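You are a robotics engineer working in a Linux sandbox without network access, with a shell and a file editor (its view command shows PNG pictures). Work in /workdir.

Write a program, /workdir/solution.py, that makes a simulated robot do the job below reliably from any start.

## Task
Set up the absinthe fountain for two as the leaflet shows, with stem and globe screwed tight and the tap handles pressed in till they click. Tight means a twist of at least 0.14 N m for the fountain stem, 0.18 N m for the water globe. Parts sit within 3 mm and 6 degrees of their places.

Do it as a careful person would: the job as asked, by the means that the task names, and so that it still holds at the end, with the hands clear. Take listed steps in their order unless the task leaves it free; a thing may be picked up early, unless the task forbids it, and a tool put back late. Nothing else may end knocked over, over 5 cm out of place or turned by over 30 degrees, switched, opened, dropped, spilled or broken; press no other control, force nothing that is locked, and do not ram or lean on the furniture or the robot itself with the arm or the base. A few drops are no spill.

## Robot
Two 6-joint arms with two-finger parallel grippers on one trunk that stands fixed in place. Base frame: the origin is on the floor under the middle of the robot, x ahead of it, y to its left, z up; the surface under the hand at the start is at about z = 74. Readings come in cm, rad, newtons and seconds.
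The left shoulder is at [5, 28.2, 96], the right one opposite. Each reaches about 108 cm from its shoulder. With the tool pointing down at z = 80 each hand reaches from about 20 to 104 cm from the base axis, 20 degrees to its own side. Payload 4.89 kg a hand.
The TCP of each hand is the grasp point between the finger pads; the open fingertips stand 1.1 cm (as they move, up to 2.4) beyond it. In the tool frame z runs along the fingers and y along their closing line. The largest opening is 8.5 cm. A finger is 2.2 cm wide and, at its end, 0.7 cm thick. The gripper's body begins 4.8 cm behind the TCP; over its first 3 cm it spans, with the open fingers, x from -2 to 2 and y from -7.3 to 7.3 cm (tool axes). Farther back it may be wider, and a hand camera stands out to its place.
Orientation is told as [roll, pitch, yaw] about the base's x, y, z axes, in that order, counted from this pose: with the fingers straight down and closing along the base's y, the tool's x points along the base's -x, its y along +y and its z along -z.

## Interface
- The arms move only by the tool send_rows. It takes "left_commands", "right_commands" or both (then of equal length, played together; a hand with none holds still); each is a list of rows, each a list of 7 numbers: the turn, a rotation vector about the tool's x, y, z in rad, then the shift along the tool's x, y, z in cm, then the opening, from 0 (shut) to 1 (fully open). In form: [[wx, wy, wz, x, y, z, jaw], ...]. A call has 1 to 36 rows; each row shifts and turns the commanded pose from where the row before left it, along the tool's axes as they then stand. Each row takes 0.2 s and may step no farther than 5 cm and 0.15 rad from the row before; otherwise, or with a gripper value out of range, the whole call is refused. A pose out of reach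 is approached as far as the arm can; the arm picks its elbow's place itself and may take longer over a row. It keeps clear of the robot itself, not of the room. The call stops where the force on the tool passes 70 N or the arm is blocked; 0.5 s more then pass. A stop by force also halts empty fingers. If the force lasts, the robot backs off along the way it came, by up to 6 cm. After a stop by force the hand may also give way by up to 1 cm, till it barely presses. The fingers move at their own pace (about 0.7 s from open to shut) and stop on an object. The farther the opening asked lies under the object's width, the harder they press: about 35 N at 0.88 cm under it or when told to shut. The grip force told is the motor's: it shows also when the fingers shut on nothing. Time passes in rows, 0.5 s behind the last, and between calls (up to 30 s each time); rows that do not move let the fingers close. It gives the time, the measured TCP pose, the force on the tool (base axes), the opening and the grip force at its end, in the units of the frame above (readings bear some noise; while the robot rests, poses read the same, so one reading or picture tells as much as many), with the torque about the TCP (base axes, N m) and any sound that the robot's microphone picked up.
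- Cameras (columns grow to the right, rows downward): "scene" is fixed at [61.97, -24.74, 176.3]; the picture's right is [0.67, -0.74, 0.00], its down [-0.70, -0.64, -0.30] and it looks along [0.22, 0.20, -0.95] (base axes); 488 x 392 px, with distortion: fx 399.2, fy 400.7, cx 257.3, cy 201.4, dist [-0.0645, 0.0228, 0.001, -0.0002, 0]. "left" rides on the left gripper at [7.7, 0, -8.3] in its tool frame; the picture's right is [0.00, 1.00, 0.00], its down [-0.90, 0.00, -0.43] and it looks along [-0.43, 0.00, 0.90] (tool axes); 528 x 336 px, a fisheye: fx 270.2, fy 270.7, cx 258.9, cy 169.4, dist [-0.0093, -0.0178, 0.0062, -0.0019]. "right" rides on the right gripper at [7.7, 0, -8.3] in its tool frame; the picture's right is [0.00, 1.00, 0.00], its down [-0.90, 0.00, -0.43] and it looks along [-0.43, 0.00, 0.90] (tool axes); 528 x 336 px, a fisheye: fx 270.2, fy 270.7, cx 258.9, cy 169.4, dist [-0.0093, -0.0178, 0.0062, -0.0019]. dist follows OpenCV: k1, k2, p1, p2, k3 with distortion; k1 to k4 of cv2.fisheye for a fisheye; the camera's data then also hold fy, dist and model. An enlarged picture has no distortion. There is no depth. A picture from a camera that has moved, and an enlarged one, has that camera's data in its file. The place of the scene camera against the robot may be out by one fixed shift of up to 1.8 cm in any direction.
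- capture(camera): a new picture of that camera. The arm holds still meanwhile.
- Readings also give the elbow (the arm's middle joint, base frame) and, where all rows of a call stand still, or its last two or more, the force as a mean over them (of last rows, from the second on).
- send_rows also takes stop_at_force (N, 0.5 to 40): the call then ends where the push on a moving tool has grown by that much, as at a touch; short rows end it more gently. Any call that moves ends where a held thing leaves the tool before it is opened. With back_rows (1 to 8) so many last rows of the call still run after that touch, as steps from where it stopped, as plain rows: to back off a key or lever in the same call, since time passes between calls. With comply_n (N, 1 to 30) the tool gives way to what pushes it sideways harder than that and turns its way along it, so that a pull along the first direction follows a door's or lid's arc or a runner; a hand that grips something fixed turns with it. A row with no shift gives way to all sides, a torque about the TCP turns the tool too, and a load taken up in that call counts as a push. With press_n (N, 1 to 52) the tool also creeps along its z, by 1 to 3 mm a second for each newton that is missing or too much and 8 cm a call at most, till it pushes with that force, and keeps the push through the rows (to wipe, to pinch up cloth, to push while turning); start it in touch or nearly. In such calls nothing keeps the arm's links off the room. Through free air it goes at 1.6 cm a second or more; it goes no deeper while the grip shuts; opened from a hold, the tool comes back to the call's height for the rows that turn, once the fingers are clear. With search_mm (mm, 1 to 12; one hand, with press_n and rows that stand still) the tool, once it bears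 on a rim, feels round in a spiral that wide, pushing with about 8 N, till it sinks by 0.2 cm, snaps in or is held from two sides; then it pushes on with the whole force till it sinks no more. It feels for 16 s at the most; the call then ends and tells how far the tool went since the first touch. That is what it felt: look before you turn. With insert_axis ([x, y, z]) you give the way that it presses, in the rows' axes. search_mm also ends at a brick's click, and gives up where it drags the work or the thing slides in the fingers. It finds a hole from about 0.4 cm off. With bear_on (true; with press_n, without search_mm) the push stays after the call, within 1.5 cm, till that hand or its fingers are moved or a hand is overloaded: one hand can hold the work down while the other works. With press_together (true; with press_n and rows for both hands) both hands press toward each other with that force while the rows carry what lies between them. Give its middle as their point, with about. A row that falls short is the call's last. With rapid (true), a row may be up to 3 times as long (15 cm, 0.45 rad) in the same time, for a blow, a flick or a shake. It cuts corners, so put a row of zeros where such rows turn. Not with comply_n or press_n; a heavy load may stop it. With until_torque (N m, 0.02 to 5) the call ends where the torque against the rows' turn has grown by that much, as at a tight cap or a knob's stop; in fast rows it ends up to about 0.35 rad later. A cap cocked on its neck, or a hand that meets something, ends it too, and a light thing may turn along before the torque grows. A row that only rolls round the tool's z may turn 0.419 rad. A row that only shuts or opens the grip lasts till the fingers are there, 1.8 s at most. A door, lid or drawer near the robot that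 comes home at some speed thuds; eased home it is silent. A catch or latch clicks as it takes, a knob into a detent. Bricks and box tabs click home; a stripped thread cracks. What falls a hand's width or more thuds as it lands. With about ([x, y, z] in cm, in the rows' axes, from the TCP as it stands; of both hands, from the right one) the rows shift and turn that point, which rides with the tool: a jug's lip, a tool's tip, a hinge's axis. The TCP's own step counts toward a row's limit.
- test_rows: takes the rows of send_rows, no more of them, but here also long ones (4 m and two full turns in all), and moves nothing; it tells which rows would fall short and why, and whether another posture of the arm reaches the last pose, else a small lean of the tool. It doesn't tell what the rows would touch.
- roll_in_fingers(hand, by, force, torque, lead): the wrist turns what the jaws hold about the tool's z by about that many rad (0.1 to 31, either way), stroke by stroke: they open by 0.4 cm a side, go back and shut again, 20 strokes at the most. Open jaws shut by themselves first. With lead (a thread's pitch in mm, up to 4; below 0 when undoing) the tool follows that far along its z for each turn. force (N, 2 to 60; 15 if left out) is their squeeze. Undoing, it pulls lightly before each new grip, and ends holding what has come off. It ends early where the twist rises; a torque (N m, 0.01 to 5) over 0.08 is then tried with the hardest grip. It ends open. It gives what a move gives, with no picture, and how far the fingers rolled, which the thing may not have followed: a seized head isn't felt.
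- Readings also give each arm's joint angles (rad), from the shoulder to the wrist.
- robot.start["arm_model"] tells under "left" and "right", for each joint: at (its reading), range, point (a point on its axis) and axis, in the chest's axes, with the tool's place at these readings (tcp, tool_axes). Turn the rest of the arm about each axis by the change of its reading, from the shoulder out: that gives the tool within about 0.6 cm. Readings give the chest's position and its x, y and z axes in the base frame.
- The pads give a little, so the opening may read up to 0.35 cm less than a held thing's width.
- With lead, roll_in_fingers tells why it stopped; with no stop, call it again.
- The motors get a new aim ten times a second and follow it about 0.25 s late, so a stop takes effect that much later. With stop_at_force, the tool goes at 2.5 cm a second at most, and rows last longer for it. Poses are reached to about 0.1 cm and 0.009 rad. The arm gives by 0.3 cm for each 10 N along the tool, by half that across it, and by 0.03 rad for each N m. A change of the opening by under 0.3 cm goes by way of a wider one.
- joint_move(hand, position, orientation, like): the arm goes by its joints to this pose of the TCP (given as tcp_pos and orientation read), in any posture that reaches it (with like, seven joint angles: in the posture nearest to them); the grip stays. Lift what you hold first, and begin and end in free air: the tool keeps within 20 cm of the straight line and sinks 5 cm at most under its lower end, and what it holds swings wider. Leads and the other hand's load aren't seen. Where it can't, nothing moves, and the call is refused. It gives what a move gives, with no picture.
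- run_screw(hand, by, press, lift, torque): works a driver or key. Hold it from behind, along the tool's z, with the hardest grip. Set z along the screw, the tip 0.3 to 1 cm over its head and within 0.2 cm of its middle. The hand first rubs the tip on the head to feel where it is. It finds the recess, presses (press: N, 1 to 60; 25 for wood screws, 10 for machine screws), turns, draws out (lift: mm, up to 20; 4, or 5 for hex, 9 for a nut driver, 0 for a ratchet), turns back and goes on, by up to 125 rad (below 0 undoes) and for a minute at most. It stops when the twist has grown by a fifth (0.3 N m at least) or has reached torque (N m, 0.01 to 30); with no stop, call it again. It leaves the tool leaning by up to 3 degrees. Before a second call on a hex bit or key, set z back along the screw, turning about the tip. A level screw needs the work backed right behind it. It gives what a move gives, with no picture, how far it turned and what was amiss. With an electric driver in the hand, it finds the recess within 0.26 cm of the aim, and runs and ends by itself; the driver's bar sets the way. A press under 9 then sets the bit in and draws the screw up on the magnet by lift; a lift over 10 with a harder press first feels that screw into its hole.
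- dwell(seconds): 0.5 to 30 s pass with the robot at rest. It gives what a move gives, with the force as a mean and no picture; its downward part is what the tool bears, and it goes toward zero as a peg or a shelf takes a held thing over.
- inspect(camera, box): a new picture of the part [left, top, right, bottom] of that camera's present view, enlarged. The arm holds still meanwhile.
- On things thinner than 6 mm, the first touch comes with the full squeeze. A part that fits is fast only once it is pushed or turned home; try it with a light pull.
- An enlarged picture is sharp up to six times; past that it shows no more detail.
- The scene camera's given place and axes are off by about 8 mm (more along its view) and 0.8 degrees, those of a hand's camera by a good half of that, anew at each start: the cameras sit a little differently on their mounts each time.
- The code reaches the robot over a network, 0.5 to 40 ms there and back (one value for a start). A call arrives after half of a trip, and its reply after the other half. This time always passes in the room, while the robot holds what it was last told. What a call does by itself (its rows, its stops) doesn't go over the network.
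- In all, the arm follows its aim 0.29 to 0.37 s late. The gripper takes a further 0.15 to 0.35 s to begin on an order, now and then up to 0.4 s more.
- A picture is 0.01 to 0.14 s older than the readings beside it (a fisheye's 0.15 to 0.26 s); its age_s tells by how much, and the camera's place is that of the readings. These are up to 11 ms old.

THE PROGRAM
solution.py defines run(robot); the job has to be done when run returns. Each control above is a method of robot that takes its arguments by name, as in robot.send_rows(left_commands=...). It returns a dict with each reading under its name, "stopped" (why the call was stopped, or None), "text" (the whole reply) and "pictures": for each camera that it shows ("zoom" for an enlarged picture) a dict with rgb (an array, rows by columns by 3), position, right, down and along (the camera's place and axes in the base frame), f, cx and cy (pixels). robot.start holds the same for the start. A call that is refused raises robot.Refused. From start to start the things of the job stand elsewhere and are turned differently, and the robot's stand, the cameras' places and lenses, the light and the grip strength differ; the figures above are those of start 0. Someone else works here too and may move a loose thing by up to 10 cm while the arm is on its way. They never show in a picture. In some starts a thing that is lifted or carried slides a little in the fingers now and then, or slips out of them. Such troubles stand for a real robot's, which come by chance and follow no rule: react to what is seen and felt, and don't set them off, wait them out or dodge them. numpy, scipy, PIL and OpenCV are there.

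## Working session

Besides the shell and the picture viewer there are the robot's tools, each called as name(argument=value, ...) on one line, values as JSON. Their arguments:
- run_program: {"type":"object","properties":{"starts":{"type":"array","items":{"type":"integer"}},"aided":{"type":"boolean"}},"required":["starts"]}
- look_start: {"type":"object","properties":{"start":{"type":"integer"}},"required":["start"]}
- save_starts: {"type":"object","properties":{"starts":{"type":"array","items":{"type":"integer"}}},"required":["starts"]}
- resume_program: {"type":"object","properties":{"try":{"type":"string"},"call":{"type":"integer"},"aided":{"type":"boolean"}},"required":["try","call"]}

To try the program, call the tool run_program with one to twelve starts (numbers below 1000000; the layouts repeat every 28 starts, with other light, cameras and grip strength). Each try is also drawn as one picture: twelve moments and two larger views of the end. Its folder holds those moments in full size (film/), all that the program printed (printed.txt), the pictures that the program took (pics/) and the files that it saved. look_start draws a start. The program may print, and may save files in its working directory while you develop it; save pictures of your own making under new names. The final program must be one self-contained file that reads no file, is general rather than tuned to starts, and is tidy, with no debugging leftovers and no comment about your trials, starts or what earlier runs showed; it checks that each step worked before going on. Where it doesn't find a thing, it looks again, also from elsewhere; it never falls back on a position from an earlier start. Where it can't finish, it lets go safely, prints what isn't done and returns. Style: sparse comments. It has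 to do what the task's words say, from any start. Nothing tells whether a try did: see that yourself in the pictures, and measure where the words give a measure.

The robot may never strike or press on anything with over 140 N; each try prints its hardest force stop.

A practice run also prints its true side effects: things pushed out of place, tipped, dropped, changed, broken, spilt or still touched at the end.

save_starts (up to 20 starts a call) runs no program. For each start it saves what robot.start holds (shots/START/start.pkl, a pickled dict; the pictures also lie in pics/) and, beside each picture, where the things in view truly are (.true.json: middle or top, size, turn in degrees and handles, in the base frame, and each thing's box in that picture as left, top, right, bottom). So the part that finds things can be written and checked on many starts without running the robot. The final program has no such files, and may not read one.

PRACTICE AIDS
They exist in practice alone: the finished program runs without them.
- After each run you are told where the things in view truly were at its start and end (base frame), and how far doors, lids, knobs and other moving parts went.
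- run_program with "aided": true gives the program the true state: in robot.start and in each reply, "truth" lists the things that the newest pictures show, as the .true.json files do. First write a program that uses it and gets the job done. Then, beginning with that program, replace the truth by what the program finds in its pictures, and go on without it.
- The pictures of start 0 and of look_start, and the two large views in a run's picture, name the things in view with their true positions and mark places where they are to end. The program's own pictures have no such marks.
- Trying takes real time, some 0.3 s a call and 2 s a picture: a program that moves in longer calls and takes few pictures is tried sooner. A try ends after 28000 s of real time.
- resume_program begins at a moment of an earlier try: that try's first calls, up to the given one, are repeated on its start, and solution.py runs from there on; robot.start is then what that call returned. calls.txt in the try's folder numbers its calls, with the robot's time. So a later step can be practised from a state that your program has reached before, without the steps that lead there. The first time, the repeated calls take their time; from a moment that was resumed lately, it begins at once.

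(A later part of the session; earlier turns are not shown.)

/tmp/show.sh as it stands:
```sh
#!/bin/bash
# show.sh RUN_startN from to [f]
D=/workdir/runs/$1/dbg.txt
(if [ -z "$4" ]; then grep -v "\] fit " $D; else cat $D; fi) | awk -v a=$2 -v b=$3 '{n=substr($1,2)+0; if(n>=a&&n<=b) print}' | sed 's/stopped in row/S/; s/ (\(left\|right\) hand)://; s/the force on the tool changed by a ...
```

```bash
cd /workdir && /tmp/show.sh 017_start8 142 286 f
```

```text
[142 355s] fit base [36 37] share 0.60 moved [-0.01 0.0 0.01] 0.0deg err [-0.03 -0.08 0.01] yaw -0 tilt 0.0/0
[142 355s] PLAN bar left pitch 30 hold 0 True at [82.4 3.0 75.1] wall 561 cpu 80
[143 362s] . l 21 [78.33 4.6 82.73] F [0.1 -0.3 -0.2] T [-0.02 0.03 -0.02] w 5.25 0.1 
[144 362s] fit bar [38] share 0.57 moved [-0.09 -0.06 0.01] 0.1deg err [-0.05 -0.02 0.01] yaw 0 tilt 0.0/0
[145 366s] . l 16 f4 [81.51 3.35 77.12] F [0.0 -0.4 0.4] T [-0.03 -0.03 -0.01] w 5.25 0.1 
[146 367s] . l 3 [81.68 3.29 76.79] F [0.0 -0.1 -0.1] T [-0.01 -0.03 0.0] w 5.25 0.1 
[147 369s] . l 1 [81.68 3.3 76.8] F [0.3 0.2 -0.1] T [0.0 -0.02 0.0] w 3.55 21.6 
[148 371s] . l 9 f12 [81.72 3.22 79.29] F [-0.2 0.5 -2.5] T [-0.01 0.0 -0.01] w 3.55 21.2 
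[148 371s] > put
[149 376s] . l 19 [70.26 -9.66 100.64] F [0.4 0.1 -2.6] T [0.02 0.01 0.04] w 3.55 21.8 
[149 376s] > watch
[150 379s] . r 12 [54.6 -19.59 107.33] F [0.3 0.4 -0.0] T [0.02 -0.03 0.02] w 8.5 0.1 
[150 379s] < watch True
[150 379s] > measure_load
[152 379s] fit stem [39 40] share 0.55 moved [-0.04 0.01 -0.03] 0.2deg err [-0.07 -0.07 -0.08] yaw 0 tilt 0.2/0
[152 379s] fit stem [39] share 0.50 moved [0.03 -0.02 -0.11] 0.0deg err [-0.04 -0.09 -0.2] yaw 0 tilt 0.2/0
[152 379s] fit stem [40] share 0.62 moved [0.06 0.03 0.04] 0.0deg err [-0.01 -0.04 -0.04] yaw 0 tilt 0.2/0
[152 379s] fit bar [39 40] share 0.54 moved [-0.06 -0.09 0.1] 0.3deg err [-0.1 -0.07 0.17] yaw -0 tilt 0.4/0
[153 381s] . l 5 f5 [70.33 -9.55 99.57] F [0.1 -0.1 -2.3] T [0.06 0.04 -0.02] w 3.55 22.0 
[153 381s] > measure_load
[155 381s] fit stem [41 42] share 0.54 moved [0.02 0.0 -0.03] 0.0deg err [-0.05 -0.07 -0.11] yaw 0 tilt 0.2/0
[155 381s] fit stem [41] share 0.48 moved [0.06 -0.05 -0.15] 0.0deg err [0.02 -0.12 -0.27] yaw 0 tilt 0.2/0
[155 381s] fit stem [42] share 0.61 moved [0.05 0.03 0.03] 0.0deg err [0.01 -0.04 -0.08] yaw 0 tilt 0.2/0
[155 381s] fit bar [41 42] share 0.50 moved [-0.02 -0.03 -0.0] 0.1deg err [-0.17 -0.1 0.08] yaw -0 tilt 0.4/1
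[156 383s] . l 3 f5 [70.37 -9.55 99.28] F [-0.3 -0.0 -2.4] T [-0.03 0.0 0.0] w 3.55 22.4 
[156 383s] > bed
[157 389s] . l 36 f3 [70.37 -9.57 97.1] F [-1.7 0.2 -3.6] T [0.03 0.04 0.0] w 3.55 21.9 S 27 
[158 390s] . l 3 [70.37 -9.57 97.13] F [-1.1 0.5 -3.1] T [0.01 0.06 -0.01] w 3.55 21.8 
[159 393s] . l 21 f3 [70.33 -9.65 96.61] F [-1.3 0.9 -3.6] T [0.07 -0.01 0.02] w 3.55 21.7 S 10 
[160 394s] . l 3 [70.33 -9.65 96.63] F [-0.9 0.9 -3.3] T [0.04 -0.01 0.0] w 3.55 21.5 
[161 395s] . l 16 f3 [70.33 -9.65 96.64] F [-0.8 0.4 -3.3] T [0.0 0.06 0.02] w 3.55 22.3 S 4 
[161 395s] < bed 0.912
[162 398s] . l 12 [70.4 -9.58 99.35] F [0.2 -0.1 -2.3] T [0.03 0.01 -0.02] w 3.55 21.4 
[162 398s] > watch
[163 403s] . r 18 [77.45 -21.75 112.4] F [0.0 0.2 0.1] T [-0.03 0.02 0.02] w 8.5 0.0 
[163 403s] < watch True
[163 403s] > measure_load
[165 403s] fit stem [43 44] share 0.47 moved [0.09 -0.05 -0.05] 0.0deg err [0.04 -0.12 -0.16] yaw 0 tilt 0.3/0
[165 403s] fit stem [43 44] share 0.47 moved [0.27 -0.36 -0.03] 0.0deg err [0.03 -0.08 -0.14] yaw 0 tilt 0.2/0
[165 403s] fit stem [43 44] share 0.46 moved [-0.09 0.28 -0.07] 0.0deg err [0.06 -0.13 -0.18] yaw 0 tilt 0.2/0
[165 403s] fit stem [43 44] share 0.38 moved [0.35 0.18 -0.02] 0.1deg err [-0.05 -0.09 -0.13] yaw 0 tilt 0.3/0
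[165 403s] fit stem [43 44] share 0.48 moved [-0.26 -0.21 -0.04] 0.1deg err [0.04 -0.08 -0.15] yaw 0 tilt 0.1/0
[165 403s] fit stem [43 44] share 0.33 moved [0.46 -0.11 -0.0] 0.1deg err [-0.13 -0.03 -0.11] yaw 0 tilt 0.3/0
[165 403s] fit stem [43 44] share 0.46 moved [-0.42 0.08 -0.07] 0.0deg err [0.08 -0.14 -0.18] yaw 0 tilt 0.2/0
[165 403s] fit stem [43 44] share 0.48 moved [-0.09 -0.5 -0.01] 0.2deg err [0.02 -0.02 -0.12] yaw 0 tilt 0.0/0
[165 403s] fit stem [43 44] share 0.13 moved [0.25 -0.11 -0.01] 0.1deg err [0.05 -0.73 -0.12] yaw 0 tilt 0.3/0
[165 403s] fit stem [43] share 0.54 moved [0.07 -0.09 -0.17] 0.0deg err [0.12 -0.21 -0.34] yaw 0 tilt 0.3/0
[165 403s] fit stem [44] share 0.53 moved [-0.02 0.13 0.04] 0.0deg err [0.02 0.01 -0.12] yaw 0 tilt 0.3/0
[165 403s] fit bar [43 44] share 0.49 moved [0.15 -0.08 -0.05] 1.0deg err [0.05 -0.21 0.1] yaw -1 tilt 0.9/1
[165 403s] fit bar [43 44] share 0.39 moved [0.46 -0.35 0.24] 0.5deg err [-0.07 -0.18 0.1] yaw -1 tilt 0.3/1
[165 403s] fit bar [43 44] share 0.41 moved [-0.24 0.21 -0.31] 2.1deg err [0.09 -0.22 0.13] yaw 1 tilt 2.2/1
[165 403s] fit bar [43 44] share 0.48 moved [-0.08 0.09 0.47] 0.9deg err [0.05 -0.22 0.09] yaw -1 tilt 0.9/1
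[165 403s] fit bar [43 44] share 0.21 moved [-0.03 0.13 -0.27] 1.2deg err [-0.37 0.17 0.41] yaw -0 tilt 1.5/1
[165 403s] fit bar [43 44] share 0.19 moved [0.09 0.02 -0.06] 2.3deg err [-0.03 -0.09 0.09] yaw 1 tilt 9.7/1
[165 403s] fit bar [43 44] share 0.19 moved [0.15 -0.02 -0.04] 3.4deg err [0.07 -0.16 0.11] yaw 1 tilt 8.2/1
[165 403s] fit bar [43 44] share 0.22 moved [0.08 0.05 0.35] 2.4deg err [-0.22 0.04 -0.31] yaw -1 tilt 1.8/1
[165 403s] fit bar [43 44] share 0.15 moved [-0.08 0.12 -0.19] 1.7deg err [0.01 -0.14 0.78] yaw 0 tilt 1.8/1
[165 403s] fit bar [43 44] share 0.21 moved [0.01 -0.01 0.17] 0.4deg err [-0.76 0.34 0.54] yaw -1 tilt 0.3/1
[165 403s] fit bar [43 44] share 0.51 moved [-0.47 0.4 0.18] 0.9deg err [0.09 -0.21 0.1] yaw -1 tilt 0.9/1
[166 406s] . l 4 f5 [70.36 -9.58 99.27] F [-0.2 0.1 -2.4] T [0.01 0.02 0.02] w 3.48 20.1 
[167 408s] . l 3 [70.32 -9.44 99.29] F [0.1 0.0 -2.2] T [0.02 0.02 -0.02] w 3.48 20.3 
[168 409s] . l 3 [70.43 -9.49 99.29] F [-0.0 -0.4 -2.4] T [0.0 0.02 0.01] w 3.48 20.2 
[169 410s] . l 3 [70.32 -9.57 99.25] F [-0.0 0.2 -2.9] T [0.0 0.05 0.02] w 3.48 20.3 
[170 412s] . l 3 [70.37 -9.48 99.29] F [0.1 -0.2 -2.4] T [0.0 0.03 -0.02] w 3.48 20.4 
[170 412s] > bed
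[171 413s] . l 36 f3 [70.35 -9.55 99.04] F [-1.4 -0.6 -2.3] T [0.01 0.03 0.02] w 3.48 20.6 S 6 
[172 415s] . l 3 [70.36 -9.55 99.09] F [-0.8 -0.8 -2.4] T [0.01 0.0 -0.01] w 3.48 19.8 
[173 417s] . l 36 f3 [70.36 -9.56 98.73] F [-0.5 -0.1 -2.5] T [0.01 0.04 -0.02] w 3.48 19.9 S 7 
[174 418s] . l 3 [70.36 -9.56 98.76] F [-1.1 -0.5 -3.0] T [-0.02 0.0 -0.02] w 3.48 20.3 
[175 421s] . l 36 f3 [70.34 -9.54 98.09] F [-0.5 -2.1 -3.7] T [0.0 0.05 -0.03] w 3.48 20.1 S 11 
[176 422s] . l 3 [70.34 -9.54 98.13] F [-0.7 -0.3 -2.9] T [-0.03 0.03 -0.03] w 3.48 19.6 
[177 426s] . l 32 f3 [70.37 -9.59 96.98] F [-1.4 0.5 -3.4] T [0.06 0.03 0.0] w 3.48 19.8 S 16 
[178 427s] . l 3 [70.37 -9.59 97.0] F [-1.0 0.6 -3.0] T [0.06 0.04 -0.01] w 3.48 20.1 
[179 429s] . l 20 f3 [70.36 -9.59 96.51] F [-0.8 1.0 -3.9] T [-0.01 0.04 -0.03] w 3.48 20.1 S 9 
[180 430s] . l 3 [70.36 -9.59 96.54] F [-1.2 0.7 -2.7] T [0.0 0.04 0.03] w 3.48 20.5 
[181 433s] . l 15 f3 [70.34 -9.54 95.92] F [-0.7 -0.1 -2.4] T [-0.01 0.06 0.01] w 3.48 20.4 S 11 
[182 435s] . l 3 [70.34 -9.54 95.94] F [-0.6 -0.2 -2.4] T [-0.01 0.03 0.0] w 3.48 20.6 
[182 435s] < bed 0.185
[182 435s] > let_go
[183 436s] . l 1 [70.37 -9.54 95.99] F [-0.4 0.0 -1.0] T [-0.01 -0.02 0.01] w 5.23 0.1 
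[184 440s] . l 16 f2.5 [67.6 -7.59 102.1] F [-0.3 0.4 0.2] T [-0.05 0.01 0.0] w 5.23 0.1 
[184 440s] > check
[186 440s] fit stem [45 46] share 0.47 moved [0.01 0.03 -0.01] 0.2deg err [0.05 -0.09 -0.17] yaw 0 tilt 0.2/0
[186 440s] fit stem [45 46] share 0.48 moved [-0.3 0.24 -0.02] 0.2deg err [0.07 -0.1 -0.18] yaw 0 tilt 0.3/0
[186 440s] fit stem [45 46] share 0.47 moved [0.33 -0.19 -0.02] 0.1deg err [0.04 -0.08 -0.18] yaw 0 tilt 0.2/0
[186 440s] fit stem [45 46] share 0.47 moved [-0.21 -0.3 -0.01] 0.2deg err [0.06 -0.09 -0.17] yaw 0 tilt 0.2/0
[186 440s] fit stem [45 46] share 0.42 moved [0.22 0.34 -0.02] 0.1deg err [0.03 -0.11 -0.19] yaw 0 tilt 0.3/0
[186 440s] fit stem [45 46] share 0.20 moved [-0.24 -0.19 -0.03] 0.2deg err [0.36 -0.21 -0.19] yaw 0 tilt 0.1/0
[186 440s] fit stem [45 46] share 0.08 moved [-0.1 0.14 0.01] 0.1deg err [-0.61 -0.08 -0.15] yaw 0 tilt 0.2/0
[186 440s] fit stem [45 46] share 0.32 moved [0.01 0.42 -0.0] 0.0deg err [0.15 -0.25 -0.16] yaw 0 tilt 0.3/0
[186 440s] fit stem [45 46] share 0.30 moved [-0.04 -0.18 -0.04] 0.1deg err [-0.1 0.26 -0.2] yaw 0 tilt 0.2/0
[186 440s] fit stem [45] share 0.49 moved [-0.04 0.02 0.04] 0.0deg err [0.01 -0.07 -0.13] yaw 0 tilt 0.2/0
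[186 440s] fit stem [46] share 0.44 moved [0.01 0.02 -0.01] 0.0deg err [0.06 -0.07 -0.19] yaw 0 tilt 0.2/0
[186 440s] fit bar [45 46] share 0.29 moved [0.05 0.1 0.05] 2.5deg err [-0.02 -0.03 0.03] yaw 3 tilt 0.9/0
[186 440s] fit bar [45 46] share 0.27 moved [-0.35 0.0 0.13] 2.9deg err [0.08 -0.14 0.12] yaw 2 tilt 1.0/0
[186 440s] fit bar [45 46] share 0.25 moved [0.54 0.06 0.07] 2.4deg err [-0.04 -0.08 0.06] yaw 3 tilt 1.4/0
[186 440s] fit bar [45 46] share 0.37 moved [0.04 -0.3 0.06] 4.2deg err [-0.03 0.06 0.05] yaw 1 tilt 0.6/0
[186 440s] fit bar [45 46] share 0.22 moved [0.09 0.07 -0.0] 0.4deg err [0.01 -0.56 -0.01] yaw 5 tilt 0.4/0
[186 440s] fit bar [45 46] share 0.24 moved [0.14 0.0 -0.21] 1.8deg err [0.06 -0.14 0.27] yaw 4 tilt 1.4/0
[186 440s] fit bar [45 46] share 0.20 moved [0.08 0.01 0.17] 1.8deg err [0.0 -0.13 -0.35] yaw 3 tilt 0.9/0
[186 440s] fit bar [45 46] share 0.23 moved [0.05 0.14 0.04] 0.3deg err [-0.03 -0.0 0.03] yaw 16 tilt 0.3/0
[186 440s] fit bar [45 46] share 0.31 moved [0.05 0.13 0.03] 3.1deg err [-0.02 -0.01 0.01] yaw -4 tilt 0.3/0
[186 440s] fit bar [45 46] share 0.22 moved [-0.34 -0.23 0.07] 2.5deg err [0.09 0.13 0.06] yaw 2 tilt 0.4/0
[186 440s] fit bar [45 46] share 0.14 moved [0.26 0.05 0.0] 0.8deg err [-0.31 -0.58 -0.01] yaw 5 tilt 0.8/0
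[186 440s] fit bar [45 46] share 0.16 moved [-0.16 0.1 -0.05] 0.3deg err [0.27 -0.54 -0.06] yaw 5 tilt 0.2/0
[186 440s] fit bar [45 46] share 0.19 moved [0.35 -0.19 0.07] 1.8deg err [-0.22 0.17 0.06] yaw 3 tilt 0.5/0
[186 440s] < CHECK bar seen True done False miss [0.01 0.18 0.07] [-0.3 -0.6 -4.2]
[187 447s] . l 19 [40.99 23.48 123.99] F [0.0 0.3 0.2] T [0.01 0.02 -0.03] w 5.23 0.0 
[188 451s] . r 18 [41.09 -23.11 124.37] F [-0.3 -0.1 0.1] T [-0.01 -0.01 0.0] w 8.5 0.0 
[189 453s] . l 1 [41.0 23.48 123.99] F [0.2 0.2 -0.1] T [0.01 -0.02 0.02] w 8.5 0.0 
[191 453s] > check_base
[193 453s] fit base [49 50] share 0.66 moved [0.06 0.0 -0.0] 0.1deg err [0.03 -0.08 -0.0] yaw -0 tilt 0.0/0
[193 453s] > look_again
[194 457s] . r 13 [62.81 -18.13 104.04] F [-0.0 0.1 -0.2] T [0.0 0.0 0.0] w 8.5 0.1 
[194 457s] > watch
[195 461s] . l 16 [65.4 -0.26 100.96] F [0.0 -0.2 -0.1] T [0.01 -0.05 0.0] w 8.5 0.0 
[195 461s] < watch True
[195 461s] > check
[197 461s] fit stem [51 52] share 0.55 moved [-0.09 0.0 0.0] 0.1deg err [-0.03 -0.09 -0.17] yaw 0 tilt 0.2/0
[197 461s] fit stem [51] share 0.55 moved [0.01 -0.03 -0.03] 0.0deg err [-0.02 -0.12 -0.2] yaw 0 tilt 0.2/0
[197 461s] fit stem [52] share 0.55 moved [0.06 0.06 0.02] 0.0deg err [0.02 -0.03 -0.16] yaw 0 tilt 0.2/0
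[197 461s] fit bar [51 52] share 0.57 moved [-0.03 -0.11 0.0] 1.2deg err [-0.07 -0.05 0.05] yaw -0 tilt 0.1/0
[197 461s] < CHECK bar seen True done False miss [0.08 0.06 0.08] [-0.1 -0.1 -5.2]
[198 465s] . r 12 [41.15 -23.25 124.3] F [-0.3 0.0 0.1] T [-0.01 0.0 0.03] w 8.5 0.1 
[199 469s] . l 16 [40.95 23.58 123.91] F [-0.4 0.2 0.0] T [-0.02 -0.01 -0.02] w 8.5 0.0 
[199 469s] > mend
[199 469s] PLAN bar left pitch 38 hold 0 False at [70.9 -10.0 94.2] wall 700 cpu 89
[200 473s] . l 18 [67.02 -6.77 101.33] F [0.4 -0.1 0.0] T [-0.01 -0.04 0.04] w 5.23 0.0 
[201 473s] fit bar [53] share 0.54 moved [-0.05 0.05 -0.0] 0.0deg err [-0.11 -0.0 0.05] yaw -0 tilt 0.1/0
[202 478s] . l 16 f4 [70.02 -9.29 96.13] F [-0.1 -0.1 -0.0] T [-0.02 0.0 -0.01] w 5.23 0.1 
[203 479s] . l 3 [70.25 -9.47 95.82] F [0.0 0.2 0.0] T [0.0 0.0 0.01] w 5.23 0.0 
[204 480s] . l 1 [70.27 -9.46 95.83] F [0.2 0.3 0.2] T [-0.04 -0.02 0.03] w 3.56 21.7 
[205 483s] . l 12 t0.12 [70.23 -9.46 95.83] F [-0.4 0.1 0.1] T [0.0 -0.03 0.01] w 3.56 22.1 
[205 483s] > watch
[206 486s] . r 10 [46.32 -24.11 107.07] F [0.2 0.2 0.1] T [-0.02 0.01 -0.01] w 8.5 0.1 
[206 486s] < watch True
[206 486s] > let_go
[207 488s] . l 1 [70.23 -9.46 95.83] F [-0.2 0.1 -0.1] T [0.01 0.01 -0.03] w 5.22 0.1 
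[208 492s] . l 17 f2.5 [66.66 -7.07 101.39] F [0.0 0.1 -0.1] T [-0.06 0.01 -0.01] w 5.22 0.0 
[208 492s] > check
[210 492s] fit stem [54 55] share 0.56 moved [0.03 0.01 0.02] 0.0deg err [-0.01 -0.07 -0.15] yaw 0 tilt 0.2/0
[210 492s] fit stem [54] share 0.52 moved [0.01 -0.01 -0.01] 0.0deg err [0.0 -0.08 -0.16] yaw 0 tilt 0.2/0
[210 492s] fit stem [55] share 0.59 moved [0.05 0.03 0.03] 0.0deg err [0.04 -0.04 -0.12] yaw 0 tilt 0.2/0
[210 492s] fit bar [54 55] share 0.54 moved [0.06 0.12 0.07] 0.3deg err [-0.08 0.01 0.05] yaw -0 tilt 0.3/0
[210 492s] < CHECK bar seen True done True miss [0.0 0.0 0.0] [0.0 0.0 -0.0]
[211 495s] . r 10 [41.21 -23.41 124.11] F [-0.1 -0.0 0.2] T [-0.01 0.01 0.02] w 8.5 0.1 
[212 499s] . l 18 [41.0 23.46 124.03] F [-0.5 0.0 -0.2] T [0.04 -0.01 -0.03] w 5.22 0.1 
[213 501s] . l 1 [40.99 23.45 123.93] F [-0.2 -0.0 -0.1] T [0.0 0.03 -0.01] w 8.53 0.1 
[215 501s] > check_base
[217 501s] fit base [58 59] share 0.64 moved [0.01 0.13 0.0] 0.1deg err [-0.02 0.05 0.0] yaw -0 tilt 0.0/0
[217 501s] PLAN handle left pitch 22 hold 0 True at [85.0 13.6 75.9] wall 743 cpu 91
[218 507s] . l 21 [82.04 12.24 85.3] F [0.0 -0.2 -0.0] T [-0.02 0.0 0.01] w 2.37 0.1 
[219 507s] fit handle [60] share 0.64 moved [0.01 -0.1 -0.0] 0.3deg err [-0.04 -0.04 -0.01] yaw 0 tilt 0.0/0
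[220 511s] . l 16 f4 [84.03 13.07 79.41] F [-0.2 0.2 0.0] T [-0.01 -0.01 0.02] w 2.37 0.1 
[221 513s] . l 3 [84.33 13.12 78.94] F [0.0 -0.1 -0.1] T [0.0 0.02 -0.04] w 2.37 0.0 
[222 514s] . l 1 [84.32 13.11 78.94] F [0.1 0.0 -0.1] T [0.01 0.03 0.01] w 0.62 23.5 
[223 516s] . l 9 f12 [84.33 13.12 81.45] F [0.0 0.1 -0.2] T [0.01 0.03 0.07] w 0.62 24.0 
[223 516s] > put
[224 521s] . l 19 [76.18 -10.07 101.73] F [0.0 0.2 -0.2] T [0.01 -0.02 0.01] w 0.62 24.4 
[224 521s] > watch
[225 524s] . r 11 [52.74 -24.25 109.68] F [0.2 -0.1 -0.1] T [0.0 -0.01 0.02] w 8.5 0.2 
[225 524s] < watch True
[225 524s] > measure_load
[227 524s] fit bar [61 62] share 0.51 moved [-0.05 0.07 0.09] 0.2deg err [-0.16 -0.02 0.09] yaw -0 tilt 0.0/0
[227 524s] fit bar [61] share 0.62 moved [0.0 -0.0 -0.03] 0.0deg err [-0.16 -0.02 0.06] yaw -0 tilt 0.0/0
[227 524s] fit bar [62] share 0.59 moved [0.04 -0.0 0.07] 0.0deg err [-0.12 -0.03 0.16] yaw -0 tilt 0.0/0
[227 524s] fit handle [61 62] share 0.47 moved [0.1 0.03 0.03] 2.7deg err [0.1 0.06 0.01] yaw -0 tilt 2.7/0
[227 524s] fit handle [61 62] share 0.18 moved [0.33 0.03 0.21] 2.3deg err [-0.23 0.05 -0.04] yaw -1 tilt 2.3/0
[227 524s] fit handle [61 62] share 0.30 moved [-0.46 -0.02 -0.08] 5.6deg err [0.1 0.02 0.13] yaw -0 tilt 5.5/0
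[227 524s] fit handle [61 62] share 0.23 moved [0.03 0.01 0.39] 2.7deg err [0.25 0.04 -0.18] yaw -1 tilt 2.5/0
[227 524s] fit handle [61 62] share 0.27 moved [0.18 -0.01 -0.23] 3.8deg err [-0.05 0.02 0.3] yaw -1 tilt 3.6/0
[227 524s] fit handle [61 62] share 0.48 moved [0.34 0.04 0.0] 8.6deg err [0.1 0.06 0.01] yaw -0 tilt 2.9/0
[227 524s] fit handle [61 62] share 0.47 moved [-0.14 0.03 0.01] 13.7deg err [0.09 0.06 0.02] yaw -0 tilt 2.3/0
[227 524s] fit handle [61 62] share 0.13 moved [-0.14 0.06 -0.13] 1.2deg err [-0.48 0.08 -0.92] yaw -0 tilt 0.9/0
[227 524s] fit handle [61 62] share 0.21 moved [-0.23 0.06 0.66] 5.2deg err [0.1 0.09 1.43] yaw -0 tilt 5.3/0
[227 524s] fit handle [61 62] share 0.46 moved [0.81 0.01 -0.27] 1.2deg err [0.02 0.03 0.05] yaw -0 tilt 1.2/0
[227 524s] fit handle [61 62] share 0.41 moved [-0.62 0.03 0.32] 2.5deg err [0.16 0.06 -0.03] yaw 0 tilt 2.5/0
[228 528s] . l 6 f5 [76.2 -10.03 100.76] F [0.1 -0.2 -0.3] T [-0.01 0.01 0.02] w 0.62 23.7 
[228 528s] > measure_load
[230 528s] fit bar [63 64] share 0.62 moved [0.02 0.0 0.01] 0.1deg err [-0.14 -0.02 0.1] yaw -0 tilt 0.1/0
[230 528s] fit bar [63] share 0.64 moved [0.01 -0.0 -0.03] 0.0deg err [-0.13 -0.02 0.07] yaw -0 tilt 0.1/0
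[230 528s] fit bar [64] share 0.60 moved [0.0 0.01 0.01] 0.0deg err [-0.13 -0.01 0.1] yaw -0 tilt 0.1/0
[230 528s] fit handle [63 64] share 0.47 moved [-0.02 0.01 -0.01] 1.1deg err [0.03 0.06 -0.02] yaw 0 tilt 1.1/3
[230 528s] fit handle [63 64] share 0.18 moved [-0.03 0.01 0.07] 2.4deg err [-0.52 0.06 -0.19] yaw -0 tilt 2.4/3
[230 528s] fit handle [63 64] share 0.32 moved [-0.48 -0.04 -0.19] 7.9deg err [0.12 0.01 0.05] yaw -1 tilt 7.9/3
[230 528s] fit handle [63 64] share 0.35 moved [-0.14 -0.0 0.43] 1.3deg err [0.16 0.06 -0.13] yaw 0 tilt 1.3/3
[230 528s] fit handle [63 64] share 0.33 moved [0.17 0.01 -0.47] 1.6deg err [-0.03 0.05 0.07] yaw 0 tilt 1.5/3
[230 528s] fit handle [63 64] share 0.45 moved [0.22 0.01 -0.04] 10.3deg err [0.03 0.06 -0.02] yaw 0 tilt 1.3/3
[230 528s] fit handle [63 64] share 0.47 moved [-0.27 0.0 -0.02] 12.0deg err [0.02 0.05 -0.01] yaw 0 tilt 0.8/3
[230 528s] fit handle [63 64] share 0.15 moved [0.16 0.01 -0.3] 9.1deg err [-0.09 0.07 -1.1] yaw -1 tilt 9.1/3
[230 528s] fit handle [63 64] share 0.31 moved [-0.01 -0.04 0.52] 1.0deg err [0.34 0.0 1.3] yaw -0 tilt 1.0/3
[230 528s] fit handle [63 64] share 0.41 moved [0.71 0.01 -0.26] 0.5deg err [-0.04 0.05 0.03] yaw -0 tilt 0.4/3
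[230 528s] fit handle [63 64] share 0.36 moved [-0.7 0.0 0.21] 1.6deg err [0.14 0.06 -0.1] yaw 0 tilt 1.5/3
[231 530s] . l 4 f5 [76.15 -10.0 100.52] F [0.4 -0.2 -0.4] T [-0.01 -0.02 0.01] w 0.62 23.7 
[232 531s] . l 3 [76.23 -10.14 100.49] F [-0.0 -0.2 0.1] T [0.01 0.02 -0.03] w 0.62 23.4 
[233 533s] . l 3 [76.19 -10.06 100.48] F [-0.2 -0.1 -0.0] T [-0.01 0.0 -0.03] w 0.62 23.0 
[233 533s] > bed
[234 538s] . l 27 f3 [76.21 -10.02 98.51] F [0.3 0.9 1.9] T [-0.02 -0.01 0.02] w 0.62 23.9 S 26 
[234 538s] < bed -0.042
[234 538s] > press
[235 540s] . l 4 [76.22 -10.01 98.45] F [0.7 0.1 1.8] T [0.01 0.01 0.04] w 0.62 23.8 
[236 541s] . l 4 [76.28 -9.97 98.27] F [0.3 -0.1 2.8] T [-0.03 0.08 0.02] w 0.62 23.4 
[237 543s] . l 4 [76.29 -10.02 98.2] F [-0.6 0.6 5.6] T [-0.03 0.15 0.01] w 0.62 23.7 
[238 544s] . l 4 [76.3 -10.0 98.19] F [-1.7 -0.4 6.5] T [-0.03 0.21 -0.04] w 0.62 23.2 
[239 546s] . l 4 [76.29 -10.03 98.18] F [-1.6 0.5 7.7] T [0.03 0.2 0.02] w 0.62 24.3 
[240 548s] . l 1 [76.26 -10.03 98.18] F [0.3 -0.2 0.9] T [0.0 0.01 0.01] w 2.39 0.1 
[241 550s] . l 1 [76.26 -10.03 98.19] F [-0.1 0.0 0.1] T [0.0 -0.01 -0.01] w 0.61 23.5 
[242 551s] . l 4 [76.37 -10.05 97.74] F [-1.9 0.2 2.7] T [-0.04 0.12 -0.01] w 0.61 23.5 
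[243 553s] . l 4 [76.37 -10.0 97.7] F [-1.4 -0.2 3.9] T [0.02 0.14 0.01] w 0.61 22.8 
[244 554s] . l 4 [76.37 -9.97 97.67] F [-3.4 0.1 6.6] T [-0.02 0.16 0.04] w 0.61 23.3 
[245 556s] . l 4 [76.37 -9.95 97.65] F [-3.6 0.1 9.8] T [0.01 0.2 0.02] w 0.61 23.5 
[246 557s] . l 4 [76.36 -9.98 97.64] F [-2.8 1.1 12.0] T [0.0 0.12 -0.05] w 0.61 23.3 
[247 559s] . l 1 [76.36 -10.0 97.58] F [-0.2 -0.0 0.8] T [0.02 -0.04 -0.02] w 2.4 0.1 heard: snap
[247 559s] > let_go
[248 563s] . l 17 f2.5 [73.44 -10.11 103.29] F [0.0 0.3 0.2] T [0.02 -0.02 0.01] w 2.4 0.0 
[248 563s] > check
[250 563s] fit bar [65 66] share 0.62 moved [-0.14 -0.05 0.0] 0.5deg err [-0.18 0.03 0.1] yaw 0 tilt 0.1/0
[250 563s] fit bar [65] share 0.64 moved [0.02 0.0 -0.06] 0.0deg err [-0.16 0.03 0.05] yaw 0 tilt 0.1/0
[250 563s] fit bar [66] share 0.60 moved [0.02 0.0 0.01] 0.0deg err [-0.16 0.03 0.11] yaw 0 tilt 0.1/0
[250 563s] fit handle [65 66] share 0.50 moved [-0.02 0.01 -0.08] 0.6deg err [-0.06 -0.04 0.01] yaw 1 tilt 0.1/0
[250 563s] fit handle [65 66] share 0.45 moved [-0.41 0.01 -0.11] 1.3deg err [0.05 -0.03 -0.02] yaw 1 tilt 1.1/0
[250 563s] fit handle [65 66] share 0.49 moved [0.41 0.01 -0.06] 0.9deg err [-0.13 -0.04 0.03] yaw 1 tilt 0.4/0
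[250 563s] fit handle [65 66] share 0.31 moved [0.55 0.05 -0.28] 2.4deg err [0.51 0.51 -0.19] yaw -1 tilt 1.1/0
[250 563s] fit handle [65 66] share 0.26 moved [-0.35 -0.04 0.28] 1.5deg err [-0.39 -0.59 0.37] yaw 0 tilt 1.3/0
[250 563s] fit handle [65 66] share 0.40 moved [-0.08 0.02 -0.38] 1.1deg err [-0.12 -0.03 0.22] yaw 1 tilt 0.6/0
[250 563s] fit handle [65 66] share 0.49 moved [-0.02 0.01 0.41] 0.6deg err [-0.06 -0.04 0.0] yaw 1 tilt 0.1/0
[250 563s] fit handle [65 66] share 0.49 moved [-0.03 0.02 -0.08] 10.3deg err [-0.07 -0.02 0.02] yaw 2 tilt 0.5/0
[250 563s] fit handle [65 66] share 0.47 moved [-0.06 0.0 -0.04] 12.0deg err [-0.1 -0.04 0.05] yaw 1 tilt 0.4/0
[250 563s] fit handle [65 66] share 0.32 moved [0.15 0.06 -0.33] 2.5deg err [0.61 0.52 -0.23] yaw -2 tilt 0.9/0
[250 563s] fit handle [65 66] share 0.33 moved [-0.39 -0.06 0.32] 0.9deg err [-0.93 -0.61 0.42] yaw 0 tilt 0.8/0
[250 563s] fit handle [65 66] share 0.18 moved [-0.25 -0.0 0.11] 2.0deg err [0.21 -0.55 0.2] yaw 1 tilt 2.0/0
[250 563s] fit handle [65 66] share 0.25 moved [0.42 0.04 -0.06] 1.5deg err [-0.12 0.49 0.03] yaw 0 tilt 1.5/0
[250 563s] < CHECK handle seen True done True miss [-0.0 -0.0 0.0] [-0.0 0.0 0.1]
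[251 568s] . r 11 [41.15 -23.46 124.04] F [-0.1 -0.1 -0.1] T [0.02 -0.03 0.0] w 8.5 0.0 
[252 572s] . l 21 [41.18 23.39 123.56] F [-0.0 -0.0 -0.2] T [0.01 -0.01 0.02] w 2.4 0.1 
[253 574s] . l 1 [41.18 23.39 123.56] F [0.0 -0.0 -0.1] T [-0.04 0.0 0.03] w 8.54 0.1 
[255 574s] > check_base
[257 574s] fit base [69 70] share 0.65 moved [0.01 0.03 0.0] 0.1deg err [-0.02 -0.05 0.0] yaw -0 tilt 0.0/0
[257 574s] PLAN handle left pitch 30 hold 1 True at [94.4 12.3 75.9] wall 840 cpu 97
[258 581s] . l 23 [90.84 14.87 84.86] F [0.4 -0.1 0.0] T [0.01 0.03 0.0] w 3.96 0.1 
[259 581s] fit handle [71] share 0.49 moved [-0.09 -0.09 0.0] 7.0deg err [-0.01 -0.05 -0.0] yaw -8 tilt 0.0/0
[259 581s] fit handle [71] share 0.44 moved [-0.62 -0.13 0.0] 2.3deg err [0.06 -0.09 -0.0] yaw -3 tilt 0.0/0
[259 581s] fit handle [71] share 0.48 moved [0.5 -0.06 -0.0] 1.3deg err [-0.03 -0.02 -0.0] yaw 1 tilt 0.0/0
[259 581s] fit handle [71] share 0.46 moved [-0.1 -0.66 -0.0] 0.9deg err [-0.03 -0.02 -0.01] yaw 0 tilt 0.0/0
[259 581s] fit handle [71] share 0.48 moved [-0.08 0.5 0.0] 6.3deg err [-0.01 -0.06 -0.0] yaw -7 tilt 0.0/0
[259 581s] fit handle [71] share 0.49 moved [-0.1 -0.05 0.0] 6.5deg err [-0.03 -0.01 -0.0] yaw 4 tilt 0.0/0
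[259 581s] fit handle [71] share 0.50 moved [-0.09 -0.09 0.0] 4.1deg err [-0.02 -0.05 -0.0] yaw -8 tilt 0.0/0
[259 581s] fit handle [71] share 0.13 moved [0.11 0.1 -0.0] 14.4deg err [0.78 0.74 -0.01] yaw -15 tilt 0.0/0
[259 581s] fit handle [71] share 0.26 moved [0.44 0.41 -0.0] 6.6deg err [-0.09 -0.15 -0.01] yaw 6 tilt 0.0/0
[259 581s] fit handle [71] share 0.36 moved [-0.48 0.38 0.0] 6.5deg err [0.2 -0.18 -0.0] yaw -7 tilt 0.0/0
[259 581s] fit handle [71] share 0.33 moved [0.19 -0.47 -0.0] 2.6deg err [-0.33 0.17 -0.01] yaw 2 tilt 0.0/0
[260 585s] . l 16 f4 [93.42 12.89 79.24] F [0.2 0.1 0.2] T [0.02 -0.01 -0.04] w 3.96 0.1 
[261 586s] . l 3 [93.71 12.71 78.94] F [0.3 0.0 -0.2] T [-0.01 -0.02 0.02] w 3.96 0.2 
[262 588s] . l 1 [93.7 12.71 78.95] F [-0.2 0.2 0.4] T [0.02 0.02 -0.02] w 2.67 23.9 
[263 590s] . l 9 f12 [93.73 12.7 81.45] F [0.1 0.3 -0.3] T [-0.04 0.02 0.04] w 2.67 24.2 
[263 590s] > put
[264 596s] . l 22 [64.21 -9.61 101.64] F [-0.1 -0.3 -0.2] T [0.01 0.03 0.0] w 2.67 24.2 
[264 596s] > watch
[265 599s] . r 11 [47.97 -19.68 106.38] F [0.3 0.1 -0.0] T [0.01 -0.03 0.03] w 8.5 0.0 
[265 599s] < watch True
[265 599s] > measure_load
[267 599s] fit bar [72 73] share 0.51 moved [0.14 0.11 -0.05] 0.2deg err [-0.04 0.13 0.05] yaw 0 tilt 0.2/0
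[267 599s] fit bar [72] share 0.61 moved [-0.02 0.05 0.04] 0.0deg err [-0.06 0.18 0.09] yaw 0 tilt 0.2/0
[267 599s] fit bar [73] share 0.56 moved [0.02 -0.08 0.04] 0.0deg err [-0.02 0.06 0.09] yaw 0 tilt 0.2/0
[267 599s] fit handle [72 73] share 0.50 moved [-0.02 0.08 0.02] 1.5deg err [0.02 0.07 0.0] yaw -7 tilt 1.1/0
[267 599s] fit handle [72 73] share 0.46 moved [-0.01 -0.42 0.31] 1.4deg err [0.02 0.09 -0.0] yaw -7 tilt 0.9/0
[267 599s] fit handle [72 73] share 0.21 moved [-0.01 0.32 -0.22] 4.5deg err [0.04 -0.21 0.05] yaw -8 tilt 4.1/0
[267 599s] fit handle [72 73] share 0.29 moved [-0.01 -0.3 0.08] 3.5deg err [0.04 -0.6 -0.46] yaw -8 tilt 3.9/0
[267 599s] fit handle [72 73] share 0.34 moved [-0.01 -0.04 -0.28] 8.1deg err [0.02 0.24 0.22] yaw -7 tilt 7.7/0
[267 599s] fit handle [72 73] share 0.50 moved [-0.02 -0.16 -0.01] 12.3deg err [0.02 0.07 0.0] yaw -8 tilt 0.9/0
[267 599s] fit handle [72 73] share 0.49 moved [-0.03 0.31 -0.0] 10.0deg err [0.02 0.06 -0.0] yaw -7 tilt 1.4/0
[267 599s] fit handle [72 73] share 0.20 moved [-0.01 -0.12 0.46] 1.8deg err [0.02 0.09 -0.38] yaw -8 tilt 1.4/0
[267 599s] fit handle [72 73] share 0.08 moved [-0.0 0.26 -0.11] 1.2deg err [0.04 0.01 0.69] yaw -8 tilt 0.8/0
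[267 599s] fit handle [72 73] share 0.28 moved [-0.02 -0.25 0.03] 2.7deg err [0.0 0.55 0.24] yaw -7 tilt 2.2/0
[267 599s] fit handle [72 73] share 0.24 moved [0.02 0.04 -0.2] 2.9deg err [0.08 -0.78 -0.45] yaw -6 tilt 2.9/0
[268 602s] . l 4 f5 [64.46 -9.52 100.78] F [-0.0 0.4 -0.2] T [0.0 0.01 0.0] w 2.67 24.1 
[268 602s] > measure_load
[270 602s] fit bar [74 75] share 0.55 moved [0.0 -0.04 0.0] 0.1deg err [-0.04 0.09 0.05] yaw 0 tilt 0.2/0
[270 602s] fit bar [74] share 0.59 moved [-0.02 0.05 0.04] 0.0deg err [-0.06 0.14 0.09] yaw 0 tilt 0.2/0
[270 602s] fit bar [75] share 0.58 moved [0.01 -0.05 0.02] 0.0deg err [-0.03 0.05 0.08] yaw 0 tilt 0.2/0
[270 602s] fit handle [74 75] share 0.50 moved [0.0 0.01 0.0] 0.5deg err [0.01 0.08 0.04] yaw -7 tilt 0.2/1
[270 602s] fit handle [74 75] share 0.26 moved [0.0 -0.2 0.26] 8.5deg err [0.0 0.4 0.01] yaw -7 tilt 8.4/1
[270 602s] fit handle [74 75] share 0.22 moved [0.02 0.05 -0.27] 1.5deg err [0.04 -0.4 0.05] yaw -8 tilt 1.5/1
[270 602s] fit handle [74 75] share 0.29 moved [0.01 -0.19 0.2] 1.9deg err [0.04 -0.4 -0.29] yaw -8 tilt 1.7/1
[270 602s] fit handle [74 75] share 0.30 moved [-0.0 0.09 -0.16] 4.6deg err [-0.01 0.45 0.4] yaw -7 tilt 4.6/1
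[270 602s] fit handle [74 75] share 0.40 moved [-0.0 -0.2 -0.02] 9.4deg err [0.0 0.12 0.04] yaw -7 tilt 2.1/1
[270 602s] fit handle [74 75] share 0.35 moved [0.01 0.04 -0.05] 5.8deg err [0.02 -0.13 0.01] yaw -8 tilt 5.7/1
[270 602s] fit handle [74 75] share 0.13 moved [-0.0 -0.08 0.32] 5.6deg err [0.02 0.24 -0.45] yaw -7 tilt 5.6/1
[270 602s] fit handle [74 75] share 0.13 moved [0.0 0.2 -0.32] 1.2deg err [-0.0 0.03 0.53] yaw -7 tilt 1.2/1
[270 602s] fit handle [74 75] share 0.33 moved [-0.01 -0.33 0.08] 3.4deg err [-0.03 0.56 0.35] yaw -7 tilt 3.4/1
[270 602s] fit handle [74 75] share 0.30 moved [0.03 0.13 -0.16] 5.1deg err [0.06 -0.61 -0.37] yaw -7 tilt 5.0/1
[271 604s] . l 3 f5 [64.33 -9.57 100.46] F [0.5 0.3 0.0] T [0.02 -0.02 -0.01] w 2.67 24.0 
[272 605s] . l 3 [64.42 -9.64 100.56] F [0.1 -0.2 -0.1] T [0.02 0.04 0.0] w 2.67 23.8 
[272 605s] > bed
[273 612s] . l 28 f3 [64.44 -9.64 98.33] F [-1.8 0.1 1.9] T [0.02 0.03 0.0] w 2.67 24.3 
[273 612s] < bed -0.237
[273 612s] > press
[274 613s] . l 4 [64.42 -9.65 98.31] F [-3.1 0.4 4.5] T [-0.01 -0.02 0.03] w 2.67 24.0 heard: snap
[275 615s] . l 1 [64.41 -9.61 98.37] F [-0.1 0.1 0.4] T [0.01 -0.02 0.0] w 3.93 0.1 
[275 615s] > let_go
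[276 619s] . l 16 f2.5 [64.28 -6.34 104.27] F [0.0 -0.0 -0.1] T [0.03 0.03 0.01] w 3.93 0.0 
[276 619s] > check
[278 619s] fit bar [76 77] share 0.51 moved [0.15 0.0 -0.01] 0.4deg err [0.01 0.09 0.04] yaw -0 tilt 0.2/0
[278 619s] fit bar [76] share 0.55 moved [-0.01 0.02 0.01] 0.0deg err [-0.01 0.12 0.05] yaw -0 tilt 0.2/0
[278 619s] fit bar [77] share 0.59 moved [0.02 -0.05 0.05] 0.0deg err [0.02 0.05 0.09] yaw -0 tilt 0.2/0
[278 619s] fit handle [76 77] share 0.40 moved [0.12 -0.04 0.02] 4.7deg err [-0.02 0.01 0.04] yaw -2 tilt 0.6/0
[278 619s] fit handle [76 77] share 0.42 moved [-0.38 -0.07 0.01] 2.2deg err [-0.02 -0.02 0.03] yaw -5 tilt 0.8/0
[278 619s] fit handle [76 77] share 0.29 moved [0.36 -0.01 0.05] 1.1deg err [-0.28 0.04 0.07] yaw -8 tilt 0.8/0
[278 619s] fit handle [76 77] share 0.30 moved [0.07 -0.29 0.04] 3.2deg err [-0.07 0.26 0.06] yaw -10 tilt 0.2/0
[278 619s] fit handle [76 77] share 0.39 moved [0.13 0.32 -0.05] 0.7deg err [-0.01 -0.13 -0.03] yaw -6 tilt 0.5/0
[278 619s] fit handle [76 77] share 0.32 moved [0.12 0.04 -0.34] 2.3deg err [-0.03 0.09 0.18] yaw -5 tilt 1.2/0
[278 619s] fit handle [76 77] share 0.30 moved [0.12 0.07 0.28] 4.0deg err [-0.03 0.12 -0.2] yaw -3 tilt 0.5/0
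[278 619s] fit handle [76 77] share 0.46 moved [0.13 -0.05 0.0] 2.9deg err [-0.02 -0.0 0.02] yaw 2 tilt 0.4/0
[278 619s] fit handle [76 77] share 0.42 moved [0.11 -0.06 0.02] 2.1deg err [-0.03 -0.01 0.04] yaw -16 tilt 0.3/0
[278 619s] fit handle [76 77] share 0.28 moved [-0.24 -0.26 -0.03] 2.3deg err [0.11 0.29 -0.01] yaw -8 tilt 2.2/0
[278 619s] fit handle [76 77] share 0.18 moved [0.04 0.22 0.04] 3.1deg err [-0.6 -0.23 0.06] yaw -4 tilt 1.2/0
[278 619s] fit handle [76 77] share 0.28 moved [-0.35 0.12 -0.1] 1.2deg err [0.0 -0.32 -0.08] yaw -8 tilt 0.7/0
[278 619s] fit handle [76 77] share 0.22 moved [0.46 -0.13 -0.01] 11.8deg err [-0.18 0.42 0.02] yaw -18 tilt 1.7/0
[278 619s] < CHECK handle seen True done True miss [-0.0 -0.0 0.0] [0.0 0.0 4.2]
[279 624s] . r 11 [41.17 -23.36 124.12] F [-0.8 -0.4 0.1] T [0.01 0.02 0.01] w 8.5 0.0 
[280 628s] . l 17 [41.18 23.53 123.86] F [-0.2 0.4 -0.3] T [0.0 -0.01 0.0] w 3.93 0.1 
[281 630s] . l 1 [41.18 23.53 123.87] F [-0.2 -0.2 0.1] T [0.0 0.0 0.01] w 8.52 0.0 
[283 630s] > check_base
[285 630s] fit base [80 81] share 0.62 moved [0.02 0.08 -0.01] 0.1deg err [-0.0 0.0 -0.01] yaw -0 tilt 0.0/0
[285 630s] TROUBLE globe the globe cannot be taken to its place as it was seen
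[285 630s] > doubt
[285 630s] < DOUBT globe [106.6 -7.6 80.8] err [0.17 0.06 0.08] yaw 0 tilt 0.1/0
```

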